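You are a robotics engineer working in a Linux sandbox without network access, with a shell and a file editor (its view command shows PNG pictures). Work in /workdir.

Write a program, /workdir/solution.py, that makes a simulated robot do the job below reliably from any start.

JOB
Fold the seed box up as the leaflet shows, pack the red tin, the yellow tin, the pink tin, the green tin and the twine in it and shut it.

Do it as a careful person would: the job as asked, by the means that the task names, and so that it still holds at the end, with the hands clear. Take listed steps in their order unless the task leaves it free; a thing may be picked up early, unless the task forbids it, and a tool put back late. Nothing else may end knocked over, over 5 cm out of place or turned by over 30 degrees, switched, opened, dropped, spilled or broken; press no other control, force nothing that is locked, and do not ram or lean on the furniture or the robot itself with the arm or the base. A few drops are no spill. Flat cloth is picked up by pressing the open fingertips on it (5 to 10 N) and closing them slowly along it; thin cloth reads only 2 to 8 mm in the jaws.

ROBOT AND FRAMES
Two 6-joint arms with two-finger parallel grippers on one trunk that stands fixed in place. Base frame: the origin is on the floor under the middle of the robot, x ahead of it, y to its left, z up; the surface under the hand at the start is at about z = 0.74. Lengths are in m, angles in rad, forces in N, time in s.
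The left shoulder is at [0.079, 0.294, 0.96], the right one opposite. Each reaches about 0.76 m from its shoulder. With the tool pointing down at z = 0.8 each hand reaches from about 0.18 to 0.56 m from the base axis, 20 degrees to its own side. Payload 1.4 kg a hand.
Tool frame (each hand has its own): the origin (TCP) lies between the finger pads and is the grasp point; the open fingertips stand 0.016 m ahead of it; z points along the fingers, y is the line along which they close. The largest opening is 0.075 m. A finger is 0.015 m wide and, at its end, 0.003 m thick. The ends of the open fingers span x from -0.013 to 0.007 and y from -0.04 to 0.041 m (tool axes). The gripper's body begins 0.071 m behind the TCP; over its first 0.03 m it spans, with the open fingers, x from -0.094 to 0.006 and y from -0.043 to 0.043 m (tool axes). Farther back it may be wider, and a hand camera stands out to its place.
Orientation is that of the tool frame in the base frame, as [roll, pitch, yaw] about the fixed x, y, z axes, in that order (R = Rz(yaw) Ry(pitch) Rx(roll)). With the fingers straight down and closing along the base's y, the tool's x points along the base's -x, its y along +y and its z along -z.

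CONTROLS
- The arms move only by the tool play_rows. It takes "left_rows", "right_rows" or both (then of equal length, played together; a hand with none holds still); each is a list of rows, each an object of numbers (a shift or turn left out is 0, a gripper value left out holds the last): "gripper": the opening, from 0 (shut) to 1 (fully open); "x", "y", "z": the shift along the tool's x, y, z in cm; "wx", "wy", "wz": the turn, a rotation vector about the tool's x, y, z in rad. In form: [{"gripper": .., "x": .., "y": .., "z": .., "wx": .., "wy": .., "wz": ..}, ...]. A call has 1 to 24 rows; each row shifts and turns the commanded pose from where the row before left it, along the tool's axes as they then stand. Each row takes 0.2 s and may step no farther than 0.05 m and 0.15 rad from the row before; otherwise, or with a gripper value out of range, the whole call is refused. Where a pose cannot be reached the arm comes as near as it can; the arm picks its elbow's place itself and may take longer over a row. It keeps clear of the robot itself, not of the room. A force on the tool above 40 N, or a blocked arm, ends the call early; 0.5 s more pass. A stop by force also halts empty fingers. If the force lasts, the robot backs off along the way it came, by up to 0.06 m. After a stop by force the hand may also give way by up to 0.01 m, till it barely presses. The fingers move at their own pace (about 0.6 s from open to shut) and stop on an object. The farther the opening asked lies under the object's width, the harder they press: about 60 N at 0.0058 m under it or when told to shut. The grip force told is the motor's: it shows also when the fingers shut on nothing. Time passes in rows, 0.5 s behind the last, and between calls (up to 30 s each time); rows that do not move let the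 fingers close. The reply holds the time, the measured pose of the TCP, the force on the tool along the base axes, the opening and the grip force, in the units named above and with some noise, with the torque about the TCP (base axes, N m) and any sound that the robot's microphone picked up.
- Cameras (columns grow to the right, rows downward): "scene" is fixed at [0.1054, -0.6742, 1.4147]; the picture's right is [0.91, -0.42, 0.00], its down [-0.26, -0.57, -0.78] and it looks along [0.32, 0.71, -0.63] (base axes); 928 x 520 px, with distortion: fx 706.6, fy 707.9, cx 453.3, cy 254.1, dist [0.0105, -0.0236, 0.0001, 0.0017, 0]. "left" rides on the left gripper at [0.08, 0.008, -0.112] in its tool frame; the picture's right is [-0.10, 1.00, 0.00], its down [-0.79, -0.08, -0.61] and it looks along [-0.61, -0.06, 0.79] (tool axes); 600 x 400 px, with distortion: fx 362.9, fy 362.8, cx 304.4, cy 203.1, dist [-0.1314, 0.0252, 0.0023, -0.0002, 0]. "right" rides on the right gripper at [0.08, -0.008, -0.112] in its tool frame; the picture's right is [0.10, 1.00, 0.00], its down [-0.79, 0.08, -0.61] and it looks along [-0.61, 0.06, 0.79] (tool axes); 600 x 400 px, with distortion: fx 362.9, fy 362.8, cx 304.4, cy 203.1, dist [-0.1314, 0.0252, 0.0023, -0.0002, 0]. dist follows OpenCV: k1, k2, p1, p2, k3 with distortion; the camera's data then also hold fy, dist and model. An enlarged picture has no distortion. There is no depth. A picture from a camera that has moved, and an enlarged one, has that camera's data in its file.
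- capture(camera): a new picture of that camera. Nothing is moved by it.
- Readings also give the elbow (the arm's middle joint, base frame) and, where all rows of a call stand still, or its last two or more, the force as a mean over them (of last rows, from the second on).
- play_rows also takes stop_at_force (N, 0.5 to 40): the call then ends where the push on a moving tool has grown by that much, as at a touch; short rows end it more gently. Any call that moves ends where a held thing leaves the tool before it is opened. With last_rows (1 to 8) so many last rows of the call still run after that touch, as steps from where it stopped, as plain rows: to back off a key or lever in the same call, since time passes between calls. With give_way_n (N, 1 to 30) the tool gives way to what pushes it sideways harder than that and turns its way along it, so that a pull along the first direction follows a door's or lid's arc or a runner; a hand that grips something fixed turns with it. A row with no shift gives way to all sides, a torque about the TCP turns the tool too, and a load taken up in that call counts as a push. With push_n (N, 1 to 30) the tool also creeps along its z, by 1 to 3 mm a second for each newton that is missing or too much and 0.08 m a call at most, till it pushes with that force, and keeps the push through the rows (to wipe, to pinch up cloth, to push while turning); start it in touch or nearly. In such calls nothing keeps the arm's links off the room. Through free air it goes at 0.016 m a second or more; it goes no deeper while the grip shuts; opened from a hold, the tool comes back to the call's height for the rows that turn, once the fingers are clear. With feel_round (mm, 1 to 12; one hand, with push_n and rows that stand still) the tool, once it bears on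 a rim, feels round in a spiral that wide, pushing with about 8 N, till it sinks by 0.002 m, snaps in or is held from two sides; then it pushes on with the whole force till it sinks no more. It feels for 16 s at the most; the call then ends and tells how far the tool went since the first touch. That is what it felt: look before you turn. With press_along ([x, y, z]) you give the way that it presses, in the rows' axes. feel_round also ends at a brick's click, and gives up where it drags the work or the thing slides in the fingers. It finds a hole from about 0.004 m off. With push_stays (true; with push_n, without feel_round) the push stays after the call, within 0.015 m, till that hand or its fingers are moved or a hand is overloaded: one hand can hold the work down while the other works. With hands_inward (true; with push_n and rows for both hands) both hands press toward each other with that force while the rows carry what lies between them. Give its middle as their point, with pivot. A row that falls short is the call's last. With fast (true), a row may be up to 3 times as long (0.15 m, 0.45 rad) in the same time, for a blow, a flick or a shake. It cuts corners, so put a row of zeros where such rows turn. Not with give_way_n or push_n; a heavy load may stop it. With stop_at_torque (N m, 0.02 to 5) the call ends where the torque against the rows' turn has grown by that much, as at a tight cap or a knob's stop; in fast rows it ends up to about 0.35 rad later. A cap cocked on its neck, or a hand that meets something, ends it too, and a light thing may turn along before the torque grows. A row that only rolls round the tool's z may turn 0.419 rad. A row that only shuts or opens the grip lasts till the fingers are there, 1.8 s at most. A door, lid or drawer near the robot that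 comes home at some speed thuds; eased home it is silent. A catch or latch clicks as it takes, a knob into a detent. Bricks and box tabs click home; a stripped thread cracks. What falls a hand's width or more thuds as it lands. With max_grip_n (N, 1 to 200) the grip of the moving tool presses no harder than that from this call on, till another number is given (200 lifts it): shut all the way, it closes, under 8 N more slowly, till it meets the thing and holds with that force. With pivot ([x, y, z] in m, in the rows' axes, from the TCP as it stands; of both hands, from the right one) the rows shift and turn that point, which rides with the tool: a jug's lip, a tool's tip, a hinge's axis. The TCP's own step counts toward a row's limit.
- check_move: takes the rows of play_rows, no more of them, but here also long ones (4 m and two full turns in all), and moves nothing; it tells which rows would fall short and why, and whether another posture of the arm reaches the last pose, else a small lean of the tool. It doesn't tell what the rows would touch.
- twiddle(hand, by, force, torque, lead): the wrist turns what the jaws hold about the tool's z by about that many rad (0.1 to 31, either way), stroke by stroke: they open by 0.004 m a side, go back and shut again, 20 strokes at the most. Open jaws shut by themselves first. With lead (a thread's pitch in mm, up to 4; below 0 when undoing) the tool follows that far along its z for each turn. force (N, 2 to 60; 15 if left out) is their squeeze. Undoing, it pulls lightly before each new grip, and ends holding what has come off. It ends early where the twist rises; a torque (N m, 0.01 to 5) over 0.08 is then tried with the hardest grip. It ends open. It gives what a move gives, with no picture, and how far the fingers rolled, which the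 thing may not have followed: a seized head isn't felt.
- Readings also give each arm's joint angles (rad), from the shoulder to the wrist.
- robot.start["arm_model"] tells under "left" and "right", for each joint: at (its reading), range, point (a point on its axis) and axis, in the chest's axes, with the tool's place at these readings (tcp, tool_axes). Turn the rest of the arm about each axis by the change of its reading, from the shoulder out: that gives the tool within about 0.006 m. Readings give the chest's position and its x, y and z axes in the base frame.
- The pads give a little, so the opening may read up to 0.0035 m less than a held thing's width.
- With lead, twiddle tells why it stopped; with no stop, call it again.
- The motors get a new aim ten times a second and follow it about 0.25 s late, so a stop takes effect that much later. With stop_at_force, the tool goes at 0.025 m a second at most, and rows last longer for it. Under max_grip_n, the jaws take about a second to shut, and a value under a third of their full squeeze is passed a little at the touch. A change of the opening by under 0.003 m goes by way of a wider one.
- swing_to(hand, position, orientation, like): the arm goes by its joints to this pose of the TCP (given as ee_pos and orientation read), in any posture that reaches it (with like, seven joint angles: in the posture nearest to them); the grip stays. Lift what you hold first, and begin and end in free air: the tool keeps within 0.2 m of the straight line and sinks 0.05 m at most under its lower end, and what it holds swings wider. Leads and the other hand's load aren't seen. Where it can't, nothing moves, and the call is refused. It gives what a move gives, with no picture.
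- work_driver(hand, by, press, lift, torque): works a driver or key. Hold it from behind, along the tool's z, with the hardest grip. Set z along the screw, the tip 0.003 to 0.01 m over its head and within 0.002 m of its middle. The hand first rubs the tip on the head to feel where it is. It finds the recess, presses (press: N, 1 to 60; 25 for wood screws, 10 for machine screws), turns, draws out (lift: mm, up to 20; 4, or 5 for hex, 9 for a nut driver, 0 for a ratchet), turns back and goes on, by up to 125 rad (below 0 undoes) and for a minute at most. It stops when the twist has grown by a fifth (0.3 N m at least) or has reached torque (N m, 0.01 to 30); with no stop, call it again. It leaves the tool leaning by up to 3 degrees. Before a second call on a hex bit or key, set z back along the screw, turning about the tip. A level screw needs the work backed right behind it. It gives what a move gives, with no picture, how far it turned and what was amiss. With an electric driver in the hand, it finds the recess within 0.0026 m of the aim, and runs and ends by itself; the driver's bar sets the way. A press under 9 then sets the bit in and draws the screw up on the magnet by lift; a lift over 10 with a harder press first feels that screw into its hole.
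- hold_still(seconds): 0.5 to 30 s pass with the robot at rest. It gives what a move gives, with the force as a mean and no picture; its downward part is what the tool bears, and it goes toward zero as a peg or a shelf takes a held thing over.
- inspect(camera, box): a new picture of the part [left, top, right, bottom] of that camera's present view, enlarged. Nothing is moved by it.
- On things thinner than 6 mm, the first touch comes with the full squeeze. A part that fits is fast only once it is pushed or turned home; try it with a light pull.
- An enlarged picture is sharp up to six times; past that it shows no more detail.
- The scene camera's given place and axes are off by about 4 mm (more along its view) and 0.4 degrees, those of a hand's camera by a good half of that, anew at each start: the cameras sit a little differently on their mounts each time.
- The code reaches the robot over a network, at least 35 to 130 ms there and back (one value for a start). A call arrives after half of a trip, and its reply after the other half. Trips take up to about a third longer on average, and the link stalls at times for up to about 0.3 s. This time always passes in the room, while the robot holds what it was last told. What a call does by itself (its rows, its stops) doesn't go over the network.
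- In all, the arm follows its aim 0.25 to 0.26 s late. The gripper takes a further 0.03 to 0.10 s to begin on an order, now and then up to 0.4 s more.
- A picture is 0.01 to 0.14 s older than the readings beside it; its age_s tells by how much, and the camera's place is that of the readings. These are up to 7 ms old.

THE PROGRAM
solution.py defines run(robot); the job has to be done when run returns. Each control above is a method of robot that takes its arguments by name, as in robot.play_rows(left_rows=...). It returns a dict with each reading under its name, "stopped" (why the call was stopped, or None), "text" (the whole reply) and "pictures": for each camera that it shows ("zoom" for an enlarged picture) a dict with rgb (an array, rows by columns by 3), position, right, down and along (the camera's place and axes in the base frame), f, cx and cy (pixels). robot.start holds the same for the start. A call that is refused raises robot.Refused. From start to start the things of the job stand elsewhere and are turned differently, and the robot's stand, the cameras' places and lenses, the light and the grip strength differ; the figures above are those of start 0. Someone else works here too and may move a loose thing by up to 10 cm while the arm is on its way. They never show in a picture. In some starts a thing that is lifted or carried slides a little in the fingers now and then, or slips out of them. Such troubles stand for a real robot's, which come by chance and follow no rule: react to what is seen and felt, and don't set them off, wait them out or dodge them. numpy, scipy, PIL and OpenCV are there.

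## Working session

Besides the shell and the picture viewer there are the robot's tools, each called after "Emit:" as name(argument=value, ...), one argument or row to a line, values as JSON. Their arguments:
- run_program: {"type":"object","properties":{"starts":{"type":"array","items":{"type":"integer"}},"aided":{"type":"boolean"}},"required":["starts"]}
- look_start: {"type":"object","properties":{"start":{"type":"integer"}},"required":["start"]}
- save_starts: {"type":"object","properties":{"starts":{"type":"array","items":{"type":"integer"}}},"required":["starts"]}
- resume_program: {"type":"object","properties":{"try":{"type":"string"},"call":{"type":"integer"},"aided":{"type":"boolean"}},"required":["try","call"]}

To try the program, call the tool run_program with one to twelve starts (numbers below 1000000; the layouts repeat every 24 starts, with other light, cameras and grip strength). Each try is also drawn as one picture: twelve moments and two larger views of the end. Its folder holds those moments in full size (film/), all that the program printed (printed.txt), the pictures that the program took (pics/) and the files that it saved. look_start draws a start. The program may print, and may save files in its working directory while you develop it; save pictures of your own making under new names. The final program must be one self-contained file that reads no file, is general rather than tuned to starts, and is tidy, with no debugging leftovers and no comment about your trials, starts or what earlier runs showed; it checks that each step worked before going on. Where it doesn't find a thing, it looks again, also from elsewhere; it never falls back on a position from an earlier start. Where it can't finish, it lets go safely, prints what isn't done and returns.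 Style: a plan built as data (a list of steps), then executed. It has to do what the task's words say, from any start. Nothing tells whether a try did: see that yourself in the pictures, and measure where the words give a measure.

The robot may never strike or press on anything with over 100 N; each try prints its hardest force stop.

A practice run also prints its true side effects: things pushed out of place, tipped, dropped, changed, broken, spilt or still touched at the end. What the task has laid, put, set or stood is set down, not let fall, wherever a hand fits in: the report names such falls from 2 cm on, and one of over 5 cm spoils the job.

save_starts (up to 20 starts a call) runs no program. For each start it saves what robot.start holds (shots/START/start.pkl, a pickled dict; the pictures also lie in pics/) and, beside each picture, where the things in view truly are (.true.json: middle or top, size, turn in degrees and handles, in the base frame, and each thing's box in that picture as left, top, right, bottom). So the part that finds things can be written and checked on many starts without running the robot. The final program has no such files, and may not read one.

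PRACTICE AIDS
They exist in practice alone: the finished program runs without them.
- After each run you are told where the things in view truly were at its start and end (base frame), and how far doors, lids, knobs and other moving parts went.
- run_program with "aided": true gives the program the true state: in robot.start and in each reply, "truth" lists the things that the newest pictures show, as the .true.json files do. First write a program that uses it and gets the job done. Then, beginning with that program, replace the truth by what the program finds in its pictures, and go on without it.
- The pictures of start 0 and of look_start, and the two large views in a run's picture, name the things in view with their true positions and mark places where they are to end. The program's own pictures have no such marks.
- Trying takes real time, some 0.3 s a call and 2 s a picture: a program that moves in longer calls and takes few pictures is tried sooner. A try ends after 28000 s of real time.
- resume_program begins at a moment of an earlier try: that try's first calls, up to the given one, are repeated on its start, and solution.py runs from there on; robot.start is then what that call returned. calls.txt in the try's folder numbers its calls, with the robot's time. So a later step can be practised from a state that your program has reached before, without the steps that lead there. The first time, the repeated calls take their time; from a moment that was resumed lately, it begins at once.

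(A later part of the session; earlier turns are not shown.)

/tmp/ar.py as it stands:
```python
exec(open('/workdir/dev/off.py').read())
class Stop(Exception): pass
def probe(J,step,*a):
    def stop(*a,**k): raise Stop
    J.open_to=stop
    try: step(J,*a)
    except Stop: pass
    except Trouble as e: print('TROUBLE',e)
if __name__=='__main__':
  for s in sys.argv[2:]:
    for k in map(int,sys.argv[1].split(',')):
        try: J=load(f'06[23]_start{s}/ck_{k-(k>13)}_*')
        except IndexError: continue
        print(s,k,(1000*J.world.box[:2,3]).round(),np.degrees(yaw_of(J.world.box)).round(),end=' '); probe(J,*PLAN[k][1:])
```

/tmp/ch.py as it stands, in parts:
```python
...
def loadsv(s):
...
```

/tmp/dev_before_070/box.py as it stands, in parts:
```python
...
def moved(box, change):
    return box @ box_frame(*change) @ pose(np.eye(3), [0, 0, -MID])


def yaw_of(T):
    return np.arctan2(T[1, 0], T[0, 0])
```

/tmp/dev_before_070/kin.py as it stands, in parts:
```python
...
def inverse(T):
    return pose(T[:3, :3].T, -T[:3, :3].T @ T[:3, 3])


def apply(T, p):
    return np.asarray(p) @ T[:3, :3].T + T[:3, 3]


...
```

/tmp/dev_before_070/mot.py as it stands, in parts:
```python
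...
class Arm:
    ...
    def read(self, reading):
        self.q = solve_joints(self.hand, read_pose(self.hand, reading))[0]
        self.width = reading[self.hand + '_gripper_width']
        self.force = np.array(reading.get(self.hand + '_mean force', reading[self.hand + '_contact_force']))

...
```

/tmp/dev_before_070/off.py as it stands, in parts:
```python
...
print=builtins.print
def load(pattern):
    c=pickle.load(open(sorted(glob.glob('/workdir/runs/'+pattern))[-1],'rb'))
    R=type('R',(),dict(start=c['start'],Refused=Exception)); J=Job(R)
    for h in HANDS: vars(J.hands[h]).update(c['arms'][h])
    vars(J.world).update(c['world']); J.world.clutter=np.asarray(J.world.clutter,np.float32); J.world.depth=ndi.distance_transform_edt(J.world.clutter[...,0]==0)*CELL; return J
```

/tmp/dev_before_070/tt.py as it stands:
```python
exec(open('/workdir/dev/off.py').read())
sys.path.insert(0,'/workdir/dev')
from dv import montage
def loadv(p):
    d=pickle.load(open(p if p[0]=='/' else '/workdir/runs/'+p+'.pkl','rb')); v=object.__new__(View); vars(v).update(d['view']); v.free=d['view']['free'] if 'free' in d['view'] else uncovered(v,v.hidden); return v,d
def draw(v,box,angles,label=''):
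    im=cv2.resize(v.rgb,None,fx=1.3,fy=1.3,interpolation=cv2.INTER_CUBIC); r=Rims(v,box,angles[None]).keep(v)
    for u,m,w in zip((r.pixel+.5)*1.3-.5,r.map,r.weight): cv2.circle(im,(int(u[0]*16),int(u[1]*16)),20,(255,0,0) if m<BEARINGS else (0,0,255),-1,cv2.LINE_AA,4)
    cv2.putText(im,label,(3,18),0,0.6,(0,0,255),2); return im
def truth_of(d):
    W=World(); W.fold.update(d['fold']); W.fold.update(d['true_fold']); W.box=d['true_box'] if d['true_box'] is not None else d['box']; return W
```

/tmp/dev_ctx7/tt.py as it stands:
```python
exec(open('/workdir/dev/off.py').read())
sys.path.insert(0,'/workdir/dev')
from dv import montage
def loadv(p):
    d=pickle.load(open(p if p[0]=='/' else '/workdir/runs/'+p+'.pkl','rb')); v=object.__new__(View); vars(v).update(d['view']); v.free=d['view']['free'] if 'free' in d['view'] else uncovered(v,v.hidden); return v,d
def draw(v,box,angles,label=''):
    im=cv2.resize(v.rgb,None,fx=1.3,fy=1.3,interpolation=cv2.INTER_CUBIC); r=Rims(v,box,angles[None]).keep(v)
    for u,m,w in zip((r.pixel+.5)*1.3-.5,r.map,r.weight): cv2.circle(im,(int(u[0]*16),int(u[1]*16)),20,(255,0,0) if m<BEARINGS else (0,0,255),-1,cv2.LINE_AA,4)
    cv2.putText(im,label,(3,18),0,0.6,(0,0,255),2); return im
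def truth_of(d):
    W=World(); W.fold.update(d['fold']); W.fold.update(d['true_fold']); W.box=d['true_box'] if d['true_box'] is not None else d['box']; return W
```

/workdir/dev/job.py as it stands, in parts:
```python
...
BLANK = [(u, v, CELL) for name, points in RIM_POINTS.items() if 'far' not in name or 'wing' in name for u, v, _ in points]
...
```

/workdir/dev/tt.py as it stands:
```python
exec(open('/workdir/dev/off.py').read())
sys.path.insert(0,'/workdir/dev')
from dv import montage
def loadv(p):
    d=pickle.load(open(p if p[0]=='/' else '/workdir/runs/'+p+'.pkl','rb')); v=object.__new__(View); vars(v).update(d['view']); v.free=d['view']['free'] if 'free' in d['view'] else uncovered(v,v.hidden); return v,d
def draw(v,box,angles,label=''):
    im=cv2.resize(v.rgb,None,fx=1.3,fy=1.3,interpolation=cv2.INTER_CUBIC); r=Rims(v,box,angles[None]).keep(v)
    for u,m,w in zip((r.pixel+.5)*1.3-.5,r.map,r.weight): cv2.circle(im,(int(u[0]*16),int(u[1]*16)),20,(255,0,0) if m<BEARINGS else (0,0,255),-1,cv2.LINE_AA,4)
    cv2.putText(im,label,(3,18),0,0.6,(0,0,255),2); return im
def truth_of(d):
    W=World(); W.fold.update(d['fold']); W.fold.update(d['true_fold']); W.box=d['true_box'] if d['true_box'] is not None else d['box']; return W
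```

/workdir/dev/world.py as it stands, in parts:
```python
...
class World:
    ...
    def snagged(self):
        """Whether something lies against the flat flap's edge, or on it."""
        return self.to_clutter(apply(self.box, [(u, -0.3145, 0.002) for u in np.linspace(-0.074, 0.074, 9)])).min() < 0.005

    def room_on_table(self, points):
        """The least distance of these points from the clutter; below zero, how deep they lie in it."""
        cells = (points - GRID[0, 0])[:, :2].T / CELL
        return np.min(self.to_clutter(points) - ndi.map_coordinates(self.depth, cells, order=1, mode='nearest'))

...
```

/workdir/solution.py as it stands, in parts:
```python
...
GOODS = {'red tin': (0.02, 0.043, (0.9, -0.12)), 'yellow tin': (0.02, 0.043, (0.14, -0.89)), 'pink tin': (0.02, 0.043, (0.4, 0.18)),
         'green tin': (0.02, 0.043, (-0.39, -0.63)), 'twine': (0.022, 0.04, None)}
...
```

```bash
cd /workdir; cat dev/off.py; cat > /tmp/wg.py <<'E'
import glob,pickle,numpy as np
exec(open('/workdir/dev/off.py').read())
for d in sorted(glob.glob('/workdir/runs/06[3-9]_start*')+glob.glob('/workdir/runs/070_start*')):
    fs=sorted(glob.glob(d+'/v*.pkl'))
    if not glob.glob(d+'/ck_21_*'): continue
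    t20=float(glob.glob(d+'/ck_20_*')[0].split('_')[-1][:-4])
    V=[pickle.load(open(f,'rb')) for f in fs[-14:]]
    v=[v for v in V if v['time']<=t20][-1]; e=V[-1]
    T={t['name']:t for t in v['truth']}
    P=[(1000*apply(inverse(v['true_box']),T[n]['centre'])[:2]).round().astype(int).tolist() for n in GOODS if n in T]
    allf={}
    for w in V: allf.update(w['true_fold'])
    pre={}
    for w in V:
        if w['time']<=t20: pre.update(w['true_fold'])
    print(d[-11:],'seen',[round(v['fold'][n]) for n in('far wing','near wing')],'true',[pre.get(n) for n in('far wing','near wing')],'end',[allf.get(n) for n in('far wing','near wing','lid')],P)
print(T['red tin'],T['twine'])
E
python3 /tmp/wg.py
```

```text
import os,sys,pickle,glob,builtins
os.makedirs('/tmp/f',exist_ok=True); os.chdir('/tmp/f')
exec(compile(open('/workdir/solution.py').read(),'solution.py','exec'),globals())
print=builtins.print
def load(pattern):
    c=pickle.load(open(sorted(glob.glob('/workdir/runs/'+pattern))[-1],'rb'))
    R=type('R',(),dict(start=c['start'],Refused=Exception)); J=Job(R)
    for h in HANDS: vars(J.hands[h]).update(c['arms'][h])
    vars(J.world).update(c['world']); J.world.clutter=np.asarray(J.world.clutter,np.float32); J.world.depth=ndi.distance_transform_edt(J.world.clutter[...,0]==0)*CELL; return J
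070_start13 seen [104, 102] true [103.2, None] end [103.2, 101.2, 93.4] [[55, -30], [-58, -32], [-55, 15], [59, 24], [2, 2]]
070_start14 seen [100, 103] true [None, 102.5] end [103.2, 102.1, 93.5] [[52, 15], [53, -30], [-57, -32], [-59, 20], [-3, -10]]
070_start15 seen [103, 91] true [102.5, None] end [102.4, 90.3, 93.5] [[-57, -34], [50, 16], [-53, 19], [58, -30], [0, -9]]
070_start17 seen [101, 104] true [102.5, None] end [102.4, 101.7, 93.8] [[-58, -35], [53, 20], [-58, 18], [56, -32], [-3, -4]]
070_start19 seen [99, 101] true [98.1, None] end [98.0, 101.1, 94.5] [[-53, 18], [60, 17], [-53, -34], [57, -35], [-4, -4]]
070_start20 seen [102, 103] true [102.5, 102.4] end [102.3, 102.0, 93.5] [[-53, -28], [55, 19], [-52, 15], [52, -33], [-3, -9]]
{'name': 'red tin', 'centre': [0.331, 0.052, 0.753], 'size': [0.043, 0.043, 0.02], 'yaw': -122.0, 'tilt': 0, 'foot_top_z': [0.743, 0.763]} {'name': 'twine', 'centre': [0.381, 0.071, 0.754], 'size': [0.04, 0.04, 0.022], 'yaw': -73.0, 'tilt': 0, 'foot_top_z': [0.743, 0.765]}
```

```bash
cd /workdir; cat > /tmp/all.py <<'E'
import sys,glob,json,numpy as np,cv2
x0,x1,y0,y1=0.24,0.56,-0.40,-0.08
W=226; s=(y1-y0)/W; H=int((x1-x0)/s)
X,Y=np.meshgrid(x1-np.arange(H)*s,y1-np.arange(W)*s,indexing='ij'); P=np.stack([X,Y,np.full_like(X,0.742)],-1)
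D={}
for d in sorted(glob.glob('runs/06[7-9]_start*')+glob.glob('runs/072_start*')): D[int(d.split('start')[1])%24]=d
out=[]
for n in sorted(D):
    f=D[n]+'/pics/000_right.json'; j=json.load(open(f))
    R=np.array([j['right'],j['down'],j['along']]); c=(P-j['position'])@R.T
    u,v=c[...,0]/c[...,2],c[...,1]/c[...,2]; r2=u*u+v*v; k=j.get('dist',[0,0]); g=1+k[0]*r2+k[1]*r2*r2
    im=cv2.remap(cv2.imread(f[:-5]+'.png'),(u*g*j['f']+j['cx']).astype('f4'),(v*g*j['f']+j['cy']).astype('f4'),cv2.INTER_AREA)
    cv2.putText(im,str(n),(2,16),0,0.6,(0,255,255)); out.append(im)
while len(out)%6: out.append(out[0]*0)
cv2.imwrite('/tmp/crop.png',np.vstack([np.hstack(out[i:i+6]) for i in range(0,len(out),6)]))
E
python3 /tmp/all.py; dev/mk d1; cat > /tmp/sn.py <<'E'
exec(open('/tmp/ch.py').read().split("\nif __name__=='__main__':\n  for")[0])
for f in sorted(glob.glob('/workdir/dev/sv/*.pkl')):
    s=f.split('/')[-1][:-4]; J=loadsv(s); w=J.world
    ed=apply(w.box,[(u,-0.3145,0.002) for u in np.linspace(-0.074,0.074,9)])
    fr=[round(1000*w.room_on_table(apply(moved(w.box,(0,d,0)),[p for p in BLANK if p[1]>0]))) for d in (0,.035,.05,.07)]
    print(s,int(s)%24,(1000*w.box[:2,3]).round(),np.degrees(yaw_of(w.box)).round(),'snag',w.snagged(),round(1000*w.room_on_table(ed)),'front room',fr,'edge',round(w.edge,3))
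E
python3 /tmp/sn.py; cat dev/mot.py
```

```text
13 13 [390. 124.] -23.0 snag False 7 front room [33, -6, -18, -31] edge 0.24
14 14 [425. 158.] -31.0 snag False 91 front room [26, -12, -26, -45] edge 0.245
15 15 [326. 100.] -6.0 snag True -42 front room [43, 20, 18, 11] edge 0.135
17 17 [281.  61.] 9.0 snag False 12 front room [122, 118, 117, 106] edge 0.155
18 18 [268. 180.] -5.0 snag False 25 front room [91, 86, 85, 83] edge 0.15
19 19 [320.  68.] 13.0 snag False 55 front room [56, 56, 56, 58] edge 0.135
20 20 [297.  65.] -26.0 snag False 84 front room [24, -12, -26, -44] edge 0.14
21 21 [365. 158.] -16.0 snag False 50 front room [19, -1, -7, -13] edge 0.2
48 0 [288. 100.] -7.0 snag True -40 front room [80, 57, 48, 42] edge 0.145
49 1 [338. 238.] -27.0 snag False 55 front room [38, 4, -14, -34] edge 0.16
50 2 [315.   3.] -29.0 snag False 45 front room [75, 40, 26, 9] edge 0.155
51 3 [300. -10.] 0.0 snag True -40 front room [79, 63, 60, 57] edge 0.145
52 4 [363. 259.] 1.0 snag False 50 front room [14, 11, 9, 9] edge 0.16
53 5 [357.  65.] -7.0 snag False 6 front room [55, 37, 29, 25] edge 0.2
54 6 [342. 139.] -23.0 snag False 32 front room [36, -1, -16, -35] edge 0.15
55 7 [290.  14.] -24.0 snag False 46 front room [72, 38, 25, 6] edge 0.15
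56 8 [328. 119.] 18.0 snag False 62 front room [110, 111, 112, 111] edge 0.19
57 9 [280. 280.] 1.0 snag False 56 front room [56, 53, 51, 46] edge 0.125
58 10 [381. 132.] -19.0 snag False 15 front room [37, 1, -15, -28] edge 0.185
59 11 [332.  59.] -30.0 snag False 60 front room [24, -12, -27, -46] edge 0.155
DOWN = np.diag([-1.0, 1.0, -1.0])
OPEN = 0.075
FRICTION = np.array([4.5, 13.5, 8.0, 4.5, 7.5, 7.5]) / 1000
STIFFNESS = np.array([80.0, 80.0, 80.0, 10.0, 10.0, 10.0])
PLAY = 0.0022
# An arm's errors: joint zeros, shift and tilt of its mount, shift and turn of its camera.
ERROR_SPREAD = np.array([0.035] * 6 + [0.01, 0.005, 0.004] + [0.01] * 2 + [0.0015] * 3 + [0.004] * 3)


class Trouble(Exception):
    """A step has not worked."""


class Short(Trouble):
    """The robot has not gone all the way, for its own sake."""


def attitude(yaw, pitch=0.0, roll=0.0):
    """Fingers down, pitched away from the camera, rolled along the closing line, then turned (degrees)."""
    y, p, r = np.radians([yaw, pitch, roll])
    return rz(y) @ rx(r) @ ry(-p) @ DOWN


def at_tip(R, tip):
    return pose(R, np.asarray(tip) - R @ TIP)


def between(A, B, s):
    R = A[:3, :3] @ from_rotvec(s * rotvec(A[:3, :3].T @ B[:3, :3]))
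    return at_tip(R, (1 - s) * apply(A, TIP) + s * apply(B, TIP))


def as_row(step):
    return dict(zip(('x', 'y', 'z', 'wx', 'wy', 'wz'), map(float, np.r_[100 * step[:3, 3], rotvec(step[:3, :3])])))


def read_pose(hand, reading):
    return pose(Rot.from_euler('xyz', reading[hand + '_orientation']).as_matrix(), reading[hand + '_ee_pos'])


def mount(hand, error):
    R = from_rotvec([error[9], error[10], 0.0])
    return pose(R, SHOULDER[hand] - R @ SHOULDER[hand] + error[6:9])


def wrist_sag(hand, q):
    points, axes, T = chain(hand, q)
    torque = np.sum(np.cross(apply(T, [-0.035, 0, -0.11]) - points, [0, 0, -9.0]) * axes, 1)
    return np.tanh(torque / 0.05) * [0, 0, 0, 0.004, 0.002, 0.004]


def true_pose(hand, q, side, error):
    return mount(hand, error) @ forward(hand, q + error[:6] + wrist_sag(hand, q) - PLAY * side)


def make_hand():
    """Balls (x, y, z, radius; tool frame, m) that cover the hand's body, and those of a finger from its pad outward."""
    body = [(x, y, -72, 15) for x in (-80, -56, -32, -8) for y in (-32, -11, 11, 32)]
    body += [(-44, 0, z, 33) for z in (-100, -130, -160)] + [(x, 0, -123, 11) for x in range(0, 70, 16)] + [(86, 0, -121, 22)]
    levels = ((13.5, -7, 2.5), (6, -14, 3), (-3, -22, 4), (-13, -31, 6), (-24, -42, 8), (-37, -56, 11), (-52, -90, 12))
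    finger = [(x, r, z, r) for z, edge, r in levels for x in np.linspace(6 - r, edge + r, 4)]
    return np.array(body) / 1000, np.array(finger) / 1000


BODY, FINGER = make_hand()
FINGER_BALLS = 2 * len(FINGER)


def balls(arm, q, width, as_read=False):
    """Centres and radii of balls that cover an arm: fingers first, then the hand's body, then the links."""
    error = 0 * arm.error if as_read else arm.error
    points, _, T = chain(arm.hand, q + error[:6])
    finger = FINGER + [0, width / 2, 0, 0]
    hand = np.vstack([finger, finger * [1, -1, 1, 1], BODY])
    links = [points[k] + s * (points[k + 1] - points[k]) for k in (1, 2) for s in np.linspace(0.2, 1, 5)] + [points[4]]
    centres = np.vstack([apply(T, hand[:, :3]), links])
    return apply(mount(arm.hand, error), centres), np.r_[hand[:, 3], [0.05] * 5 + [0.044] * 5 + [0.04]]


def gap_to_robot(shape):
    """The room between an arm and the plate and columns that the arms stand on, less the distance that the robot keeps."""
    centres, radii = shape
    plate = np.hypot(np.maximum(centres[:, 0] - 0.16, 0), np.maximum(centres[:, 2] - 0.85, 0)) - radii - 0.008
    columns = cdist(centres[:, :2], [place[:2] for place in SHOULDER.values()]).min(1) - radii - 0.07
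    return min(plate.min(), columns[:FINGER_BALLS + len(BODY)].min())


class Key:
    """Where a hand is to be: tool pose, opening (m), and the force (N, base axes) that a point of it is to push with."""

    def __init__(self, T, grip=None, push=(0, 0, 0), point=TIP, speed=0.15, by_joints=False, rest=0):
        self.T, self.grip, self.push, self.point = T, grip, np.array(push, float), np.array(point, float)
        self.speed, self.by_joints, self.rest = speed, by_joints, rest


class Arm:
    def __init__(self, hand, reading):
        self.hand = hand
        self.error = np.zeros(17)
        self.side, self.bias, self.push = np.zeros(6), np.zeros(6), np.zeros(3)
        self.point, self.in_doubt, self.daring = TIP, False, 1.0
        self.sent = read_pose(hand, reading)
        self.read(reading)
        self.aim = self.q.copy()
        self.grip = self.width

    def read(self, reading):
        self.q = solve_joints(self.hand, read_pose(self.hand, reading))[0]
        self.width = reading[self.hand + '_gripper_width']
        self.force = np.array(reading.get(self.hand + '_mean force', reading[self.hand + '_contact_force']))

    def restart(self, reading):
        self.sent, self.aim, self.push, self.bias = read_pose(self.hand, reading), self.q.copy(), np.zeros(3), np.zeros(6)

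    @property
    def T(self):
        return true_pose(self.hand, self.q, self.side, self.error)

    @property
    def tip(self):
        return apply(self.T, TIP)

    @property
    def goal(self):
        return true_pose(self.hand, self.aim, self.side, self.error)

    def needed(self):
        """The push that would bring the fingertips to their goal against what holds them now."""
        J = jacobian(self.hand, self.q, self.point)[:3]
        return self.push + np.linalg.solve(J / STIFFNESS @ J.T, apply(self.goal, self.point) - apply(self.T, self.point))

    def joints(self, T):
        q, room = solve_joints(self.hand, inverse(mount(self.hand, self.error)) @ T)
        q = q - self.error[:6]
        return q - wrist_sag(self.hand, q), min(room + 0.03, np.min(q - Q_LOW), np.min(Q_HIGH - q))

    def share(self, q, push, point, width):
        """How much of a push the soft joints can give before the arm counts as blocked or as aimed at the robot itself."""
        J = jacobian(self.hand, q, point)
        lead = J[:3].T @ push / STIFFNESS
        share = 1 / max(1, max(np.abs(lead).max() / 0.2, np.linalg.norm(J[:3] @ lead) / 0.107, np.linalg.norm(J[3:] @ lead) / 0.35) / self.daring)
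        while share * np.linalg.norm(push) > 3 and gap_to_robot(balls(self, q + share * lead, width, as_read=True)) < 0.003:
            share *= 0.93
        return share

    def row(self, q, push, grip):
        """The row that leads the joints to q, allowing for their friction and for the push."""
        self.side = np.clip(self.side + (q - self.aim - PLAY * self.side) / 0.004, -1, 1)
        self.aim, self.push = q + PLAY * self.side, push * self.share(q, push, self.point, self.width)
        lead = jacobian(self.hand, q, self.point)[:3].T @ self.push / STIFFNESS
        command = np.clip(self.aim + FRICTION * self.side + self.bias + lead, Q_LOW + 0.005, Q_HIGH - 0.005)
        T = forward(self.hand, command)
        step = inverse(self.sent) @ T
        shift, turn = step[:3, 3], rotvec(step[:3, :3])
        share = min(1.0, 0.0495 / max(np.linalg.norm(shift), 1e-9), 0.149 / max(np.linalg.norm(turn), 1e-9))
        step = pose(from_rotvec(turn * share), shift * share)
        self.sent, row = self.sent @ step, as_row(step)
        if grip is not None and abs(grip - self.grip) > 1e-6:
            self.grip = grip
            row['gripper'] = float(np.clip(grip / OPEN, 0, 1))
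        return row, {name: getattr(self, name) for name in ('sent', 'aim', 'side', 'push', 'point', 'grip')}


class Hands:
    def __init__(self, robot):
        self.robot = robot
        self.reading, self.heard = robot.start, ''
        self.arm = {h: Arm(h, robot.start) for h in HANDS}

    def __getitem__(self, hand):
        return self.arm[hand]

    def take(self, reply):
        self.reading = reply
        self.heard += ''.join(line for line in reply['text'].split('\n') if line.startswith('heard'))
        for arm in self.arm.values():
            arm.read(reply)

    def play(self, rows, loose=False, **options):
        """Plays rows; where they end early, the arms' commands are set back to what was played.

        With loose, card that slides out from between the fingers is no reason to end."""
        while any(rows.values()):
            reply = self.robot.play_rows(**{h + '_rows': [row for row, _ in r[:24]] for h, r in rows.items()}, **options)
            self.take(reply)
            played, trouble = 24, reply['stopped'] or ''.join(line for line in reply['text'].split('\n') if 'short by' in line)
            if trouble:
                last = re.search(r'row (\d+)', trouble)
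                played = int(last[1]) if last else 1
                for hand, part in rows.items():
                    vars(self[hand]).update(part[:played][-1][1], in_doubt=True)
                if not reply['stopped']:
                    raise Short(trouble)
                if not (loose and 'held thing' in trouble):
                    for hand, arm in self.arm.items():
                        arm.restart(reply)
                        arm.daring = max(0.7, arm.daring - 0.07 * ('blocked' in trouble and hand in trouble))
                    raise Trouble(trouble)
                self.resume(reply)
            rows = {h: r[played:] for h, r in rows.items()}

    def resume(self, reply):
        """Gives both arms back the commands that a stop has taken from them."""
        rows = {}
        for hand, arm in self.arm.items():
            poses = [between(read_pose(hand, reply), arm.sent, s) for s in np.linspace(0, 1, 5)]
            rows[hand] = [(as_row(inverse(A) @ B), {}) for A, B in zip(poses, poses[1:])]
        if DEV: print('RESUMED')
        self.play(rows, loose=True)

    def move(self, paths, **options):
        """Leads each hand through its keys; the hands pass their n-th keys together."""
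        for hand, path in paths.items():
            if min(self[hand].joints(key.T)[1] for key in path) < -0.01:
                raise Trouble(f'a pose is out of the {hand} arm\'s reach')
        rows = {h: [] for h in paths}
        for n in range(max(map(len, paths.values()))):
            keys = {h: path[min(n, len(path) - 1)] for h, path in paths.items()}
            legs = {h: self.leg(self[h], key) for h, key in keys.items()}
            count = max(c for c, _ in legs.values())
            rest = max(key.rest for key in keys.values())
            for h, key in keys.items():
                arm, grip, push, point = self[h], self[h].grip, self[h].push, self[h].point
                for k in range(count + rest):
                    s = min(1.0, (k + 1) / count)
                    width = None if key.grip is None else grip + s * (key.grip - grip)
                    if width is not None and s < 1 and min(abs(width - arm.grip), abs(width - key.grip)) < 0.0035:
                        width = None
                    arm.point = point + s * (key.point - point)
                    rows[h].append(arm.row(legs[h][1](s), push + s * (key.push - push), width))
        self.play(rows, **options)

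    def travel(self, hand, way):
        arm = self[hand]
        arm.bias = np.zeros(6)
        self.move({hand: [Key(true_pose(hand, q, 0, arm.error), speed=0.2, by_joints=True) for q in way]})
        if arm.in_doubt:
            arm.sent, arm.in_doubt = forward(hand, arm.q + FRICTION * arm.side), False
            self.move({hand: [Key(arm.goal, rest=1)]})

    @staticmethod
    def leg(arm, key):
        A, start = arm.goal, arm.aim - PLAY * arm.side
        end = arm.joints(key.T)[0]

        def joints(s):
            return start + s * (end - start) if key.by_joints else arm.joints(between(A, key.T, s))[0]
        poses = [forward(arm.hand, joints(s)) for s in np.linspace(0, 1, 5)]
        way = 4 * max(np.linalg.norm(P[:3, 3] - Q[:3, 3]) for P, Q in zip(poses, poses[1:]))
        turn = 4 * max(np.linalg.norm(rotvec(P[:3, :3].T @ Q[:3, :3])) for P, Q in zip(poses, poses[1:]))
        return max(1, int(np.ceil(max(way / min(0.2 * key.speed, 0.042), turn / min(1.6 * key.speed, 0.13)) - 0.05))), joints

    def settle(self, hands, within=0.0012, tries=3):
        """Works off what the joints' friction has left of the way; only for hands that touch nothing."""
        for _ in range(tries):
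            rows = {}
            for arm in map(self.arm.get, hands):
                if np.linalg.norm(apply(arm.goal, TIP) - arm.tip) > within:
                    miss, side = arm.aim - arm.q, arm.side.copy()
                    turned = (miss * side < 0) & (np.abs(miss) > 0.003)
                    arm.bias = np.clip(arm.bias + np.where(turned, 0.6, 1.0) * miss, -0.03, 0.03)
                    target = arm.aim - PLAY * side
                    arm.side = np.where(turned, np.sign(miss), side)
                    arm.aim = target + PLAY * arm.side
                    rows[arm.hand] = [arm.row(target, arm.push, None)]
            if not rows:
                break
            self.play(rows)Traceback (most recent call last):
  File "/tmp/all.py", line 9, in <module>
    f=D[n]+'/pics/000_right.json'; j=json.load(open(f))
                                               ~~~~^^^
FileNotFoundError: [Errno 2] No such file or directory: 'runs/067_start50/pics/000_right.json'
```

View /tmp/crop.png

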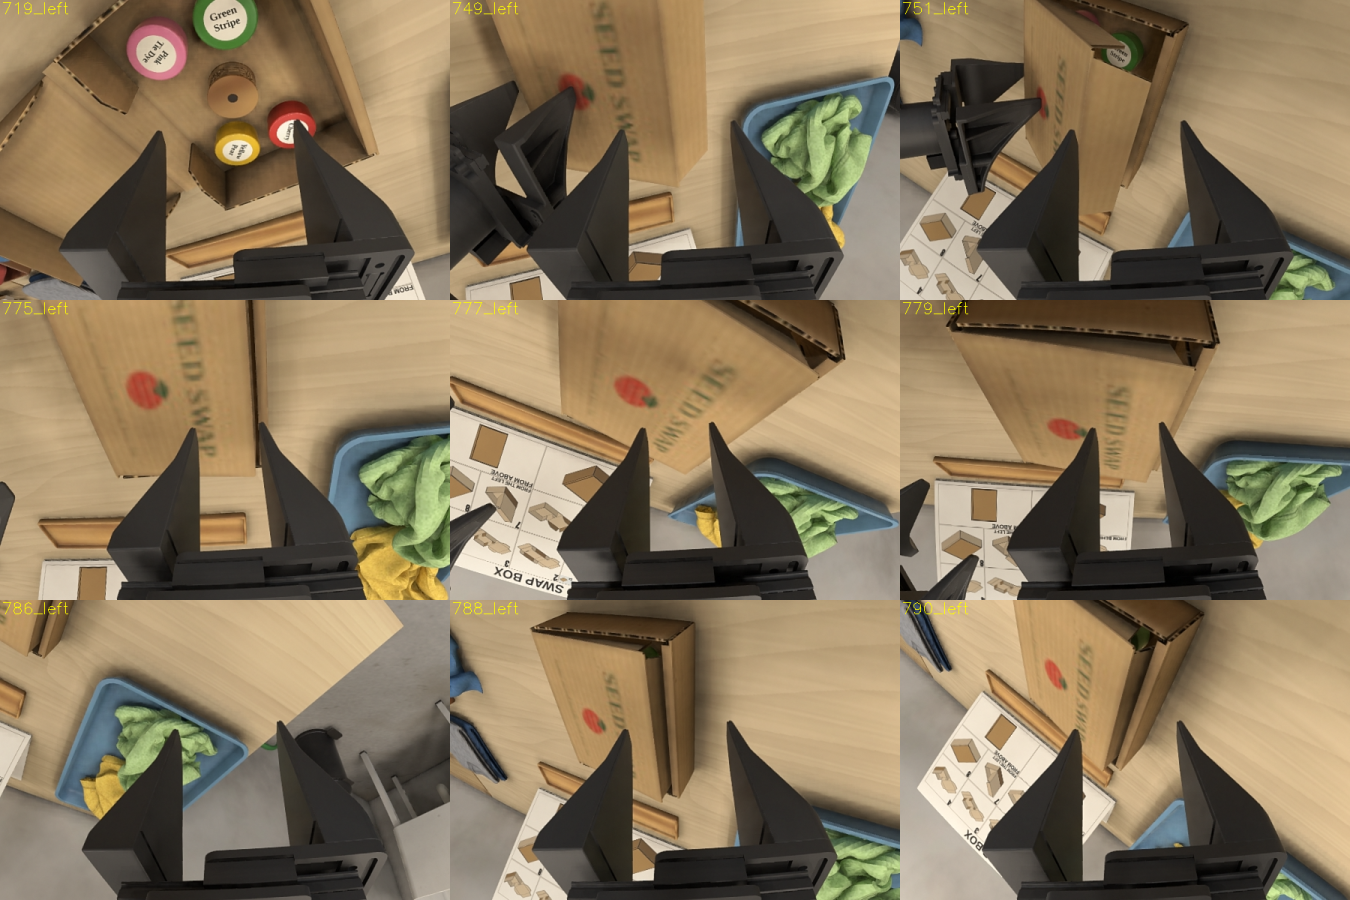

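```bash
cd /workdir; sed -i "s#for d in sorted(glob.glob('runs/06\[7-9\]_start\*')+glob.glob('runs/072_start\*')): D#for d in [p[:-20] for p in sorted(glob.glob('runs/0[67]*_start*/pics/000_right.json'))]: D#; s/x0,x1,y0,y1=0.24,0.56,-0.40,-0.08/x0,x1,y0,y1=0.24,0.56,-0.50,-0.08/" /tmp/all.py; python3 /tmp/all.py; cat /tmp/fm.py | head -40; cat /tmp/mp.py
```

```text
exec(open('/tmp/ar.py').read().split("if __name__")[0])
def state(J,k):
    f=J.world.fold; f.update(dict.fromkeys(f,0.0))
    for n,(name,a) in {1:('far side',84),3:('near side',84),4:('far front ear',88),5:('near front ear',88),6:('far back ear',88),7:('near back ear',88),10:('near wing',100),12:('far wing',100)}.items():
        if k>n: f[name]=a
    if k==9: f.update(front=50,inner=36)
    if k>9: f.update({'far side':90,'near side':90},front=89,top=88,inner=92)
    if k>14: f.update(back=22,lid=8,flap=62)
def score(J,k):
    global print
    out=[]; print=lambda *a,**k:out.append(' '.join(map(str,a))); probe(J,*STEPS[k]); print=builtins.print
    if 'TROUBLE' in ' '.join(out): return '  --   '
    o=min(out,key=lambda o:float(o.split()[1])); m=re.search(r"(\w)\w+', (-?\d+), (-?\d+), (-?\d+)",o); pitch=int(m[3] if 4<=k<=7 else m[4])
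    return f"{1000*float(o.split()[1]):3.0f}{m[1]}{pitch:<3}"
STEPS={1:(Job.side,'far side'),3:(Job.side,'near side'),4:(Job.ear,'far front ear'),5:(Job.ear,'near front ear'),6:(Job.ear,'far back ear'),7:(Job.ear,'near back ear'),8:(Job.front,),9:(Job.roll,),10:(Job.wing,'near wing'),12:(Job.wing,'far wing'),14:(Job.flap,),20:(Job.shut,)}
if __name__=='__main__':
  J=load('063_start34/ck_1_*'); J.world.clutter=np.ones((2,2,2))
  for h in HANDS: J.hands[h].error*=0
  for k in map(int,sys.argv[1:]):
    state(J,k); print('step',k,STEPS[k][1:],'y=20,90,160,230,300 x yaw -10,0,10')
    for x in {12:(0.3,0.335,0.375,0.42)}.get(k,(0.34,0.375,0.42)):
        row=[]
        for y in (0.02,0.09,0.16,0.23,0.3):
            for yaw in (-10,0,10):
                J.world.box=box_frame(x,y,np.radians(yaw)); row.append(score(J,k))
            row.append('|')
        print(f'{1000*x:.0f}',''.join(row),flush=True)
exec(open('/workdir/dev/tt.py').read())
def ortho(run,J):
    acc=[];
    for k in range(1,25):
        try: v,d=loadv(f'{run}/v{k:03}')
        except Exception: continue
        v.T=camera_pose(*v.posture,J.hands[v.posture[0]].error)
        G=np.stack(np.meshgrid(np.arange(0.1,0.9,0.002),np.arange(-0.5,0.6,0.002),[TABLE],indexing='ij'),-1)[:,:,0]
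        im=sample(v,v.rgb.astype(np.float32),G); im[~in_sight(v,G)]=np.nan; acc.append(im)
    return np.nan_to_num(np.nanmedian(acc,0)).astype(np.uint8),G
def px(p): return np.int32(np.c_[(p[:,1]+0.5)/0.002,(p[:,0]-0.1)/0.002])
def show(run,J,boxes=(),label=''):
    im,G=ortho(run,J); c=J.world.to_clutter(G)
    edge=(c<0.0025)^ndi.binary_erosion(c<0.0025); im[edge]=(255,0,0); im=np.ascontiguousarray(im)
    for b,col in boxes:
        for n,p in PANELS.items(): cv2.polylines(im,[px(apply(b,np.c_[p[3],0*p[3][:,0]]))],True,col,1)
    for x in (0.2,0.3,0.4,0.5,0.6): im[int((x-.1)/.002),::4]=255
    im[::4,250]=255
    im=np.ascontiguousarray(im[::-1,::-1]); cv2.putText(im,run[-7:]+label,(3,18),0,0.6,(255,255,0),2); return im
if __name__=='__main__':
    import warnings; warnings.simplefilter('ignore')
    montage([show(r,load(r+'/ck_1_*')) for r in sys.argv[1:]],3,'/tmp/o.png')
```

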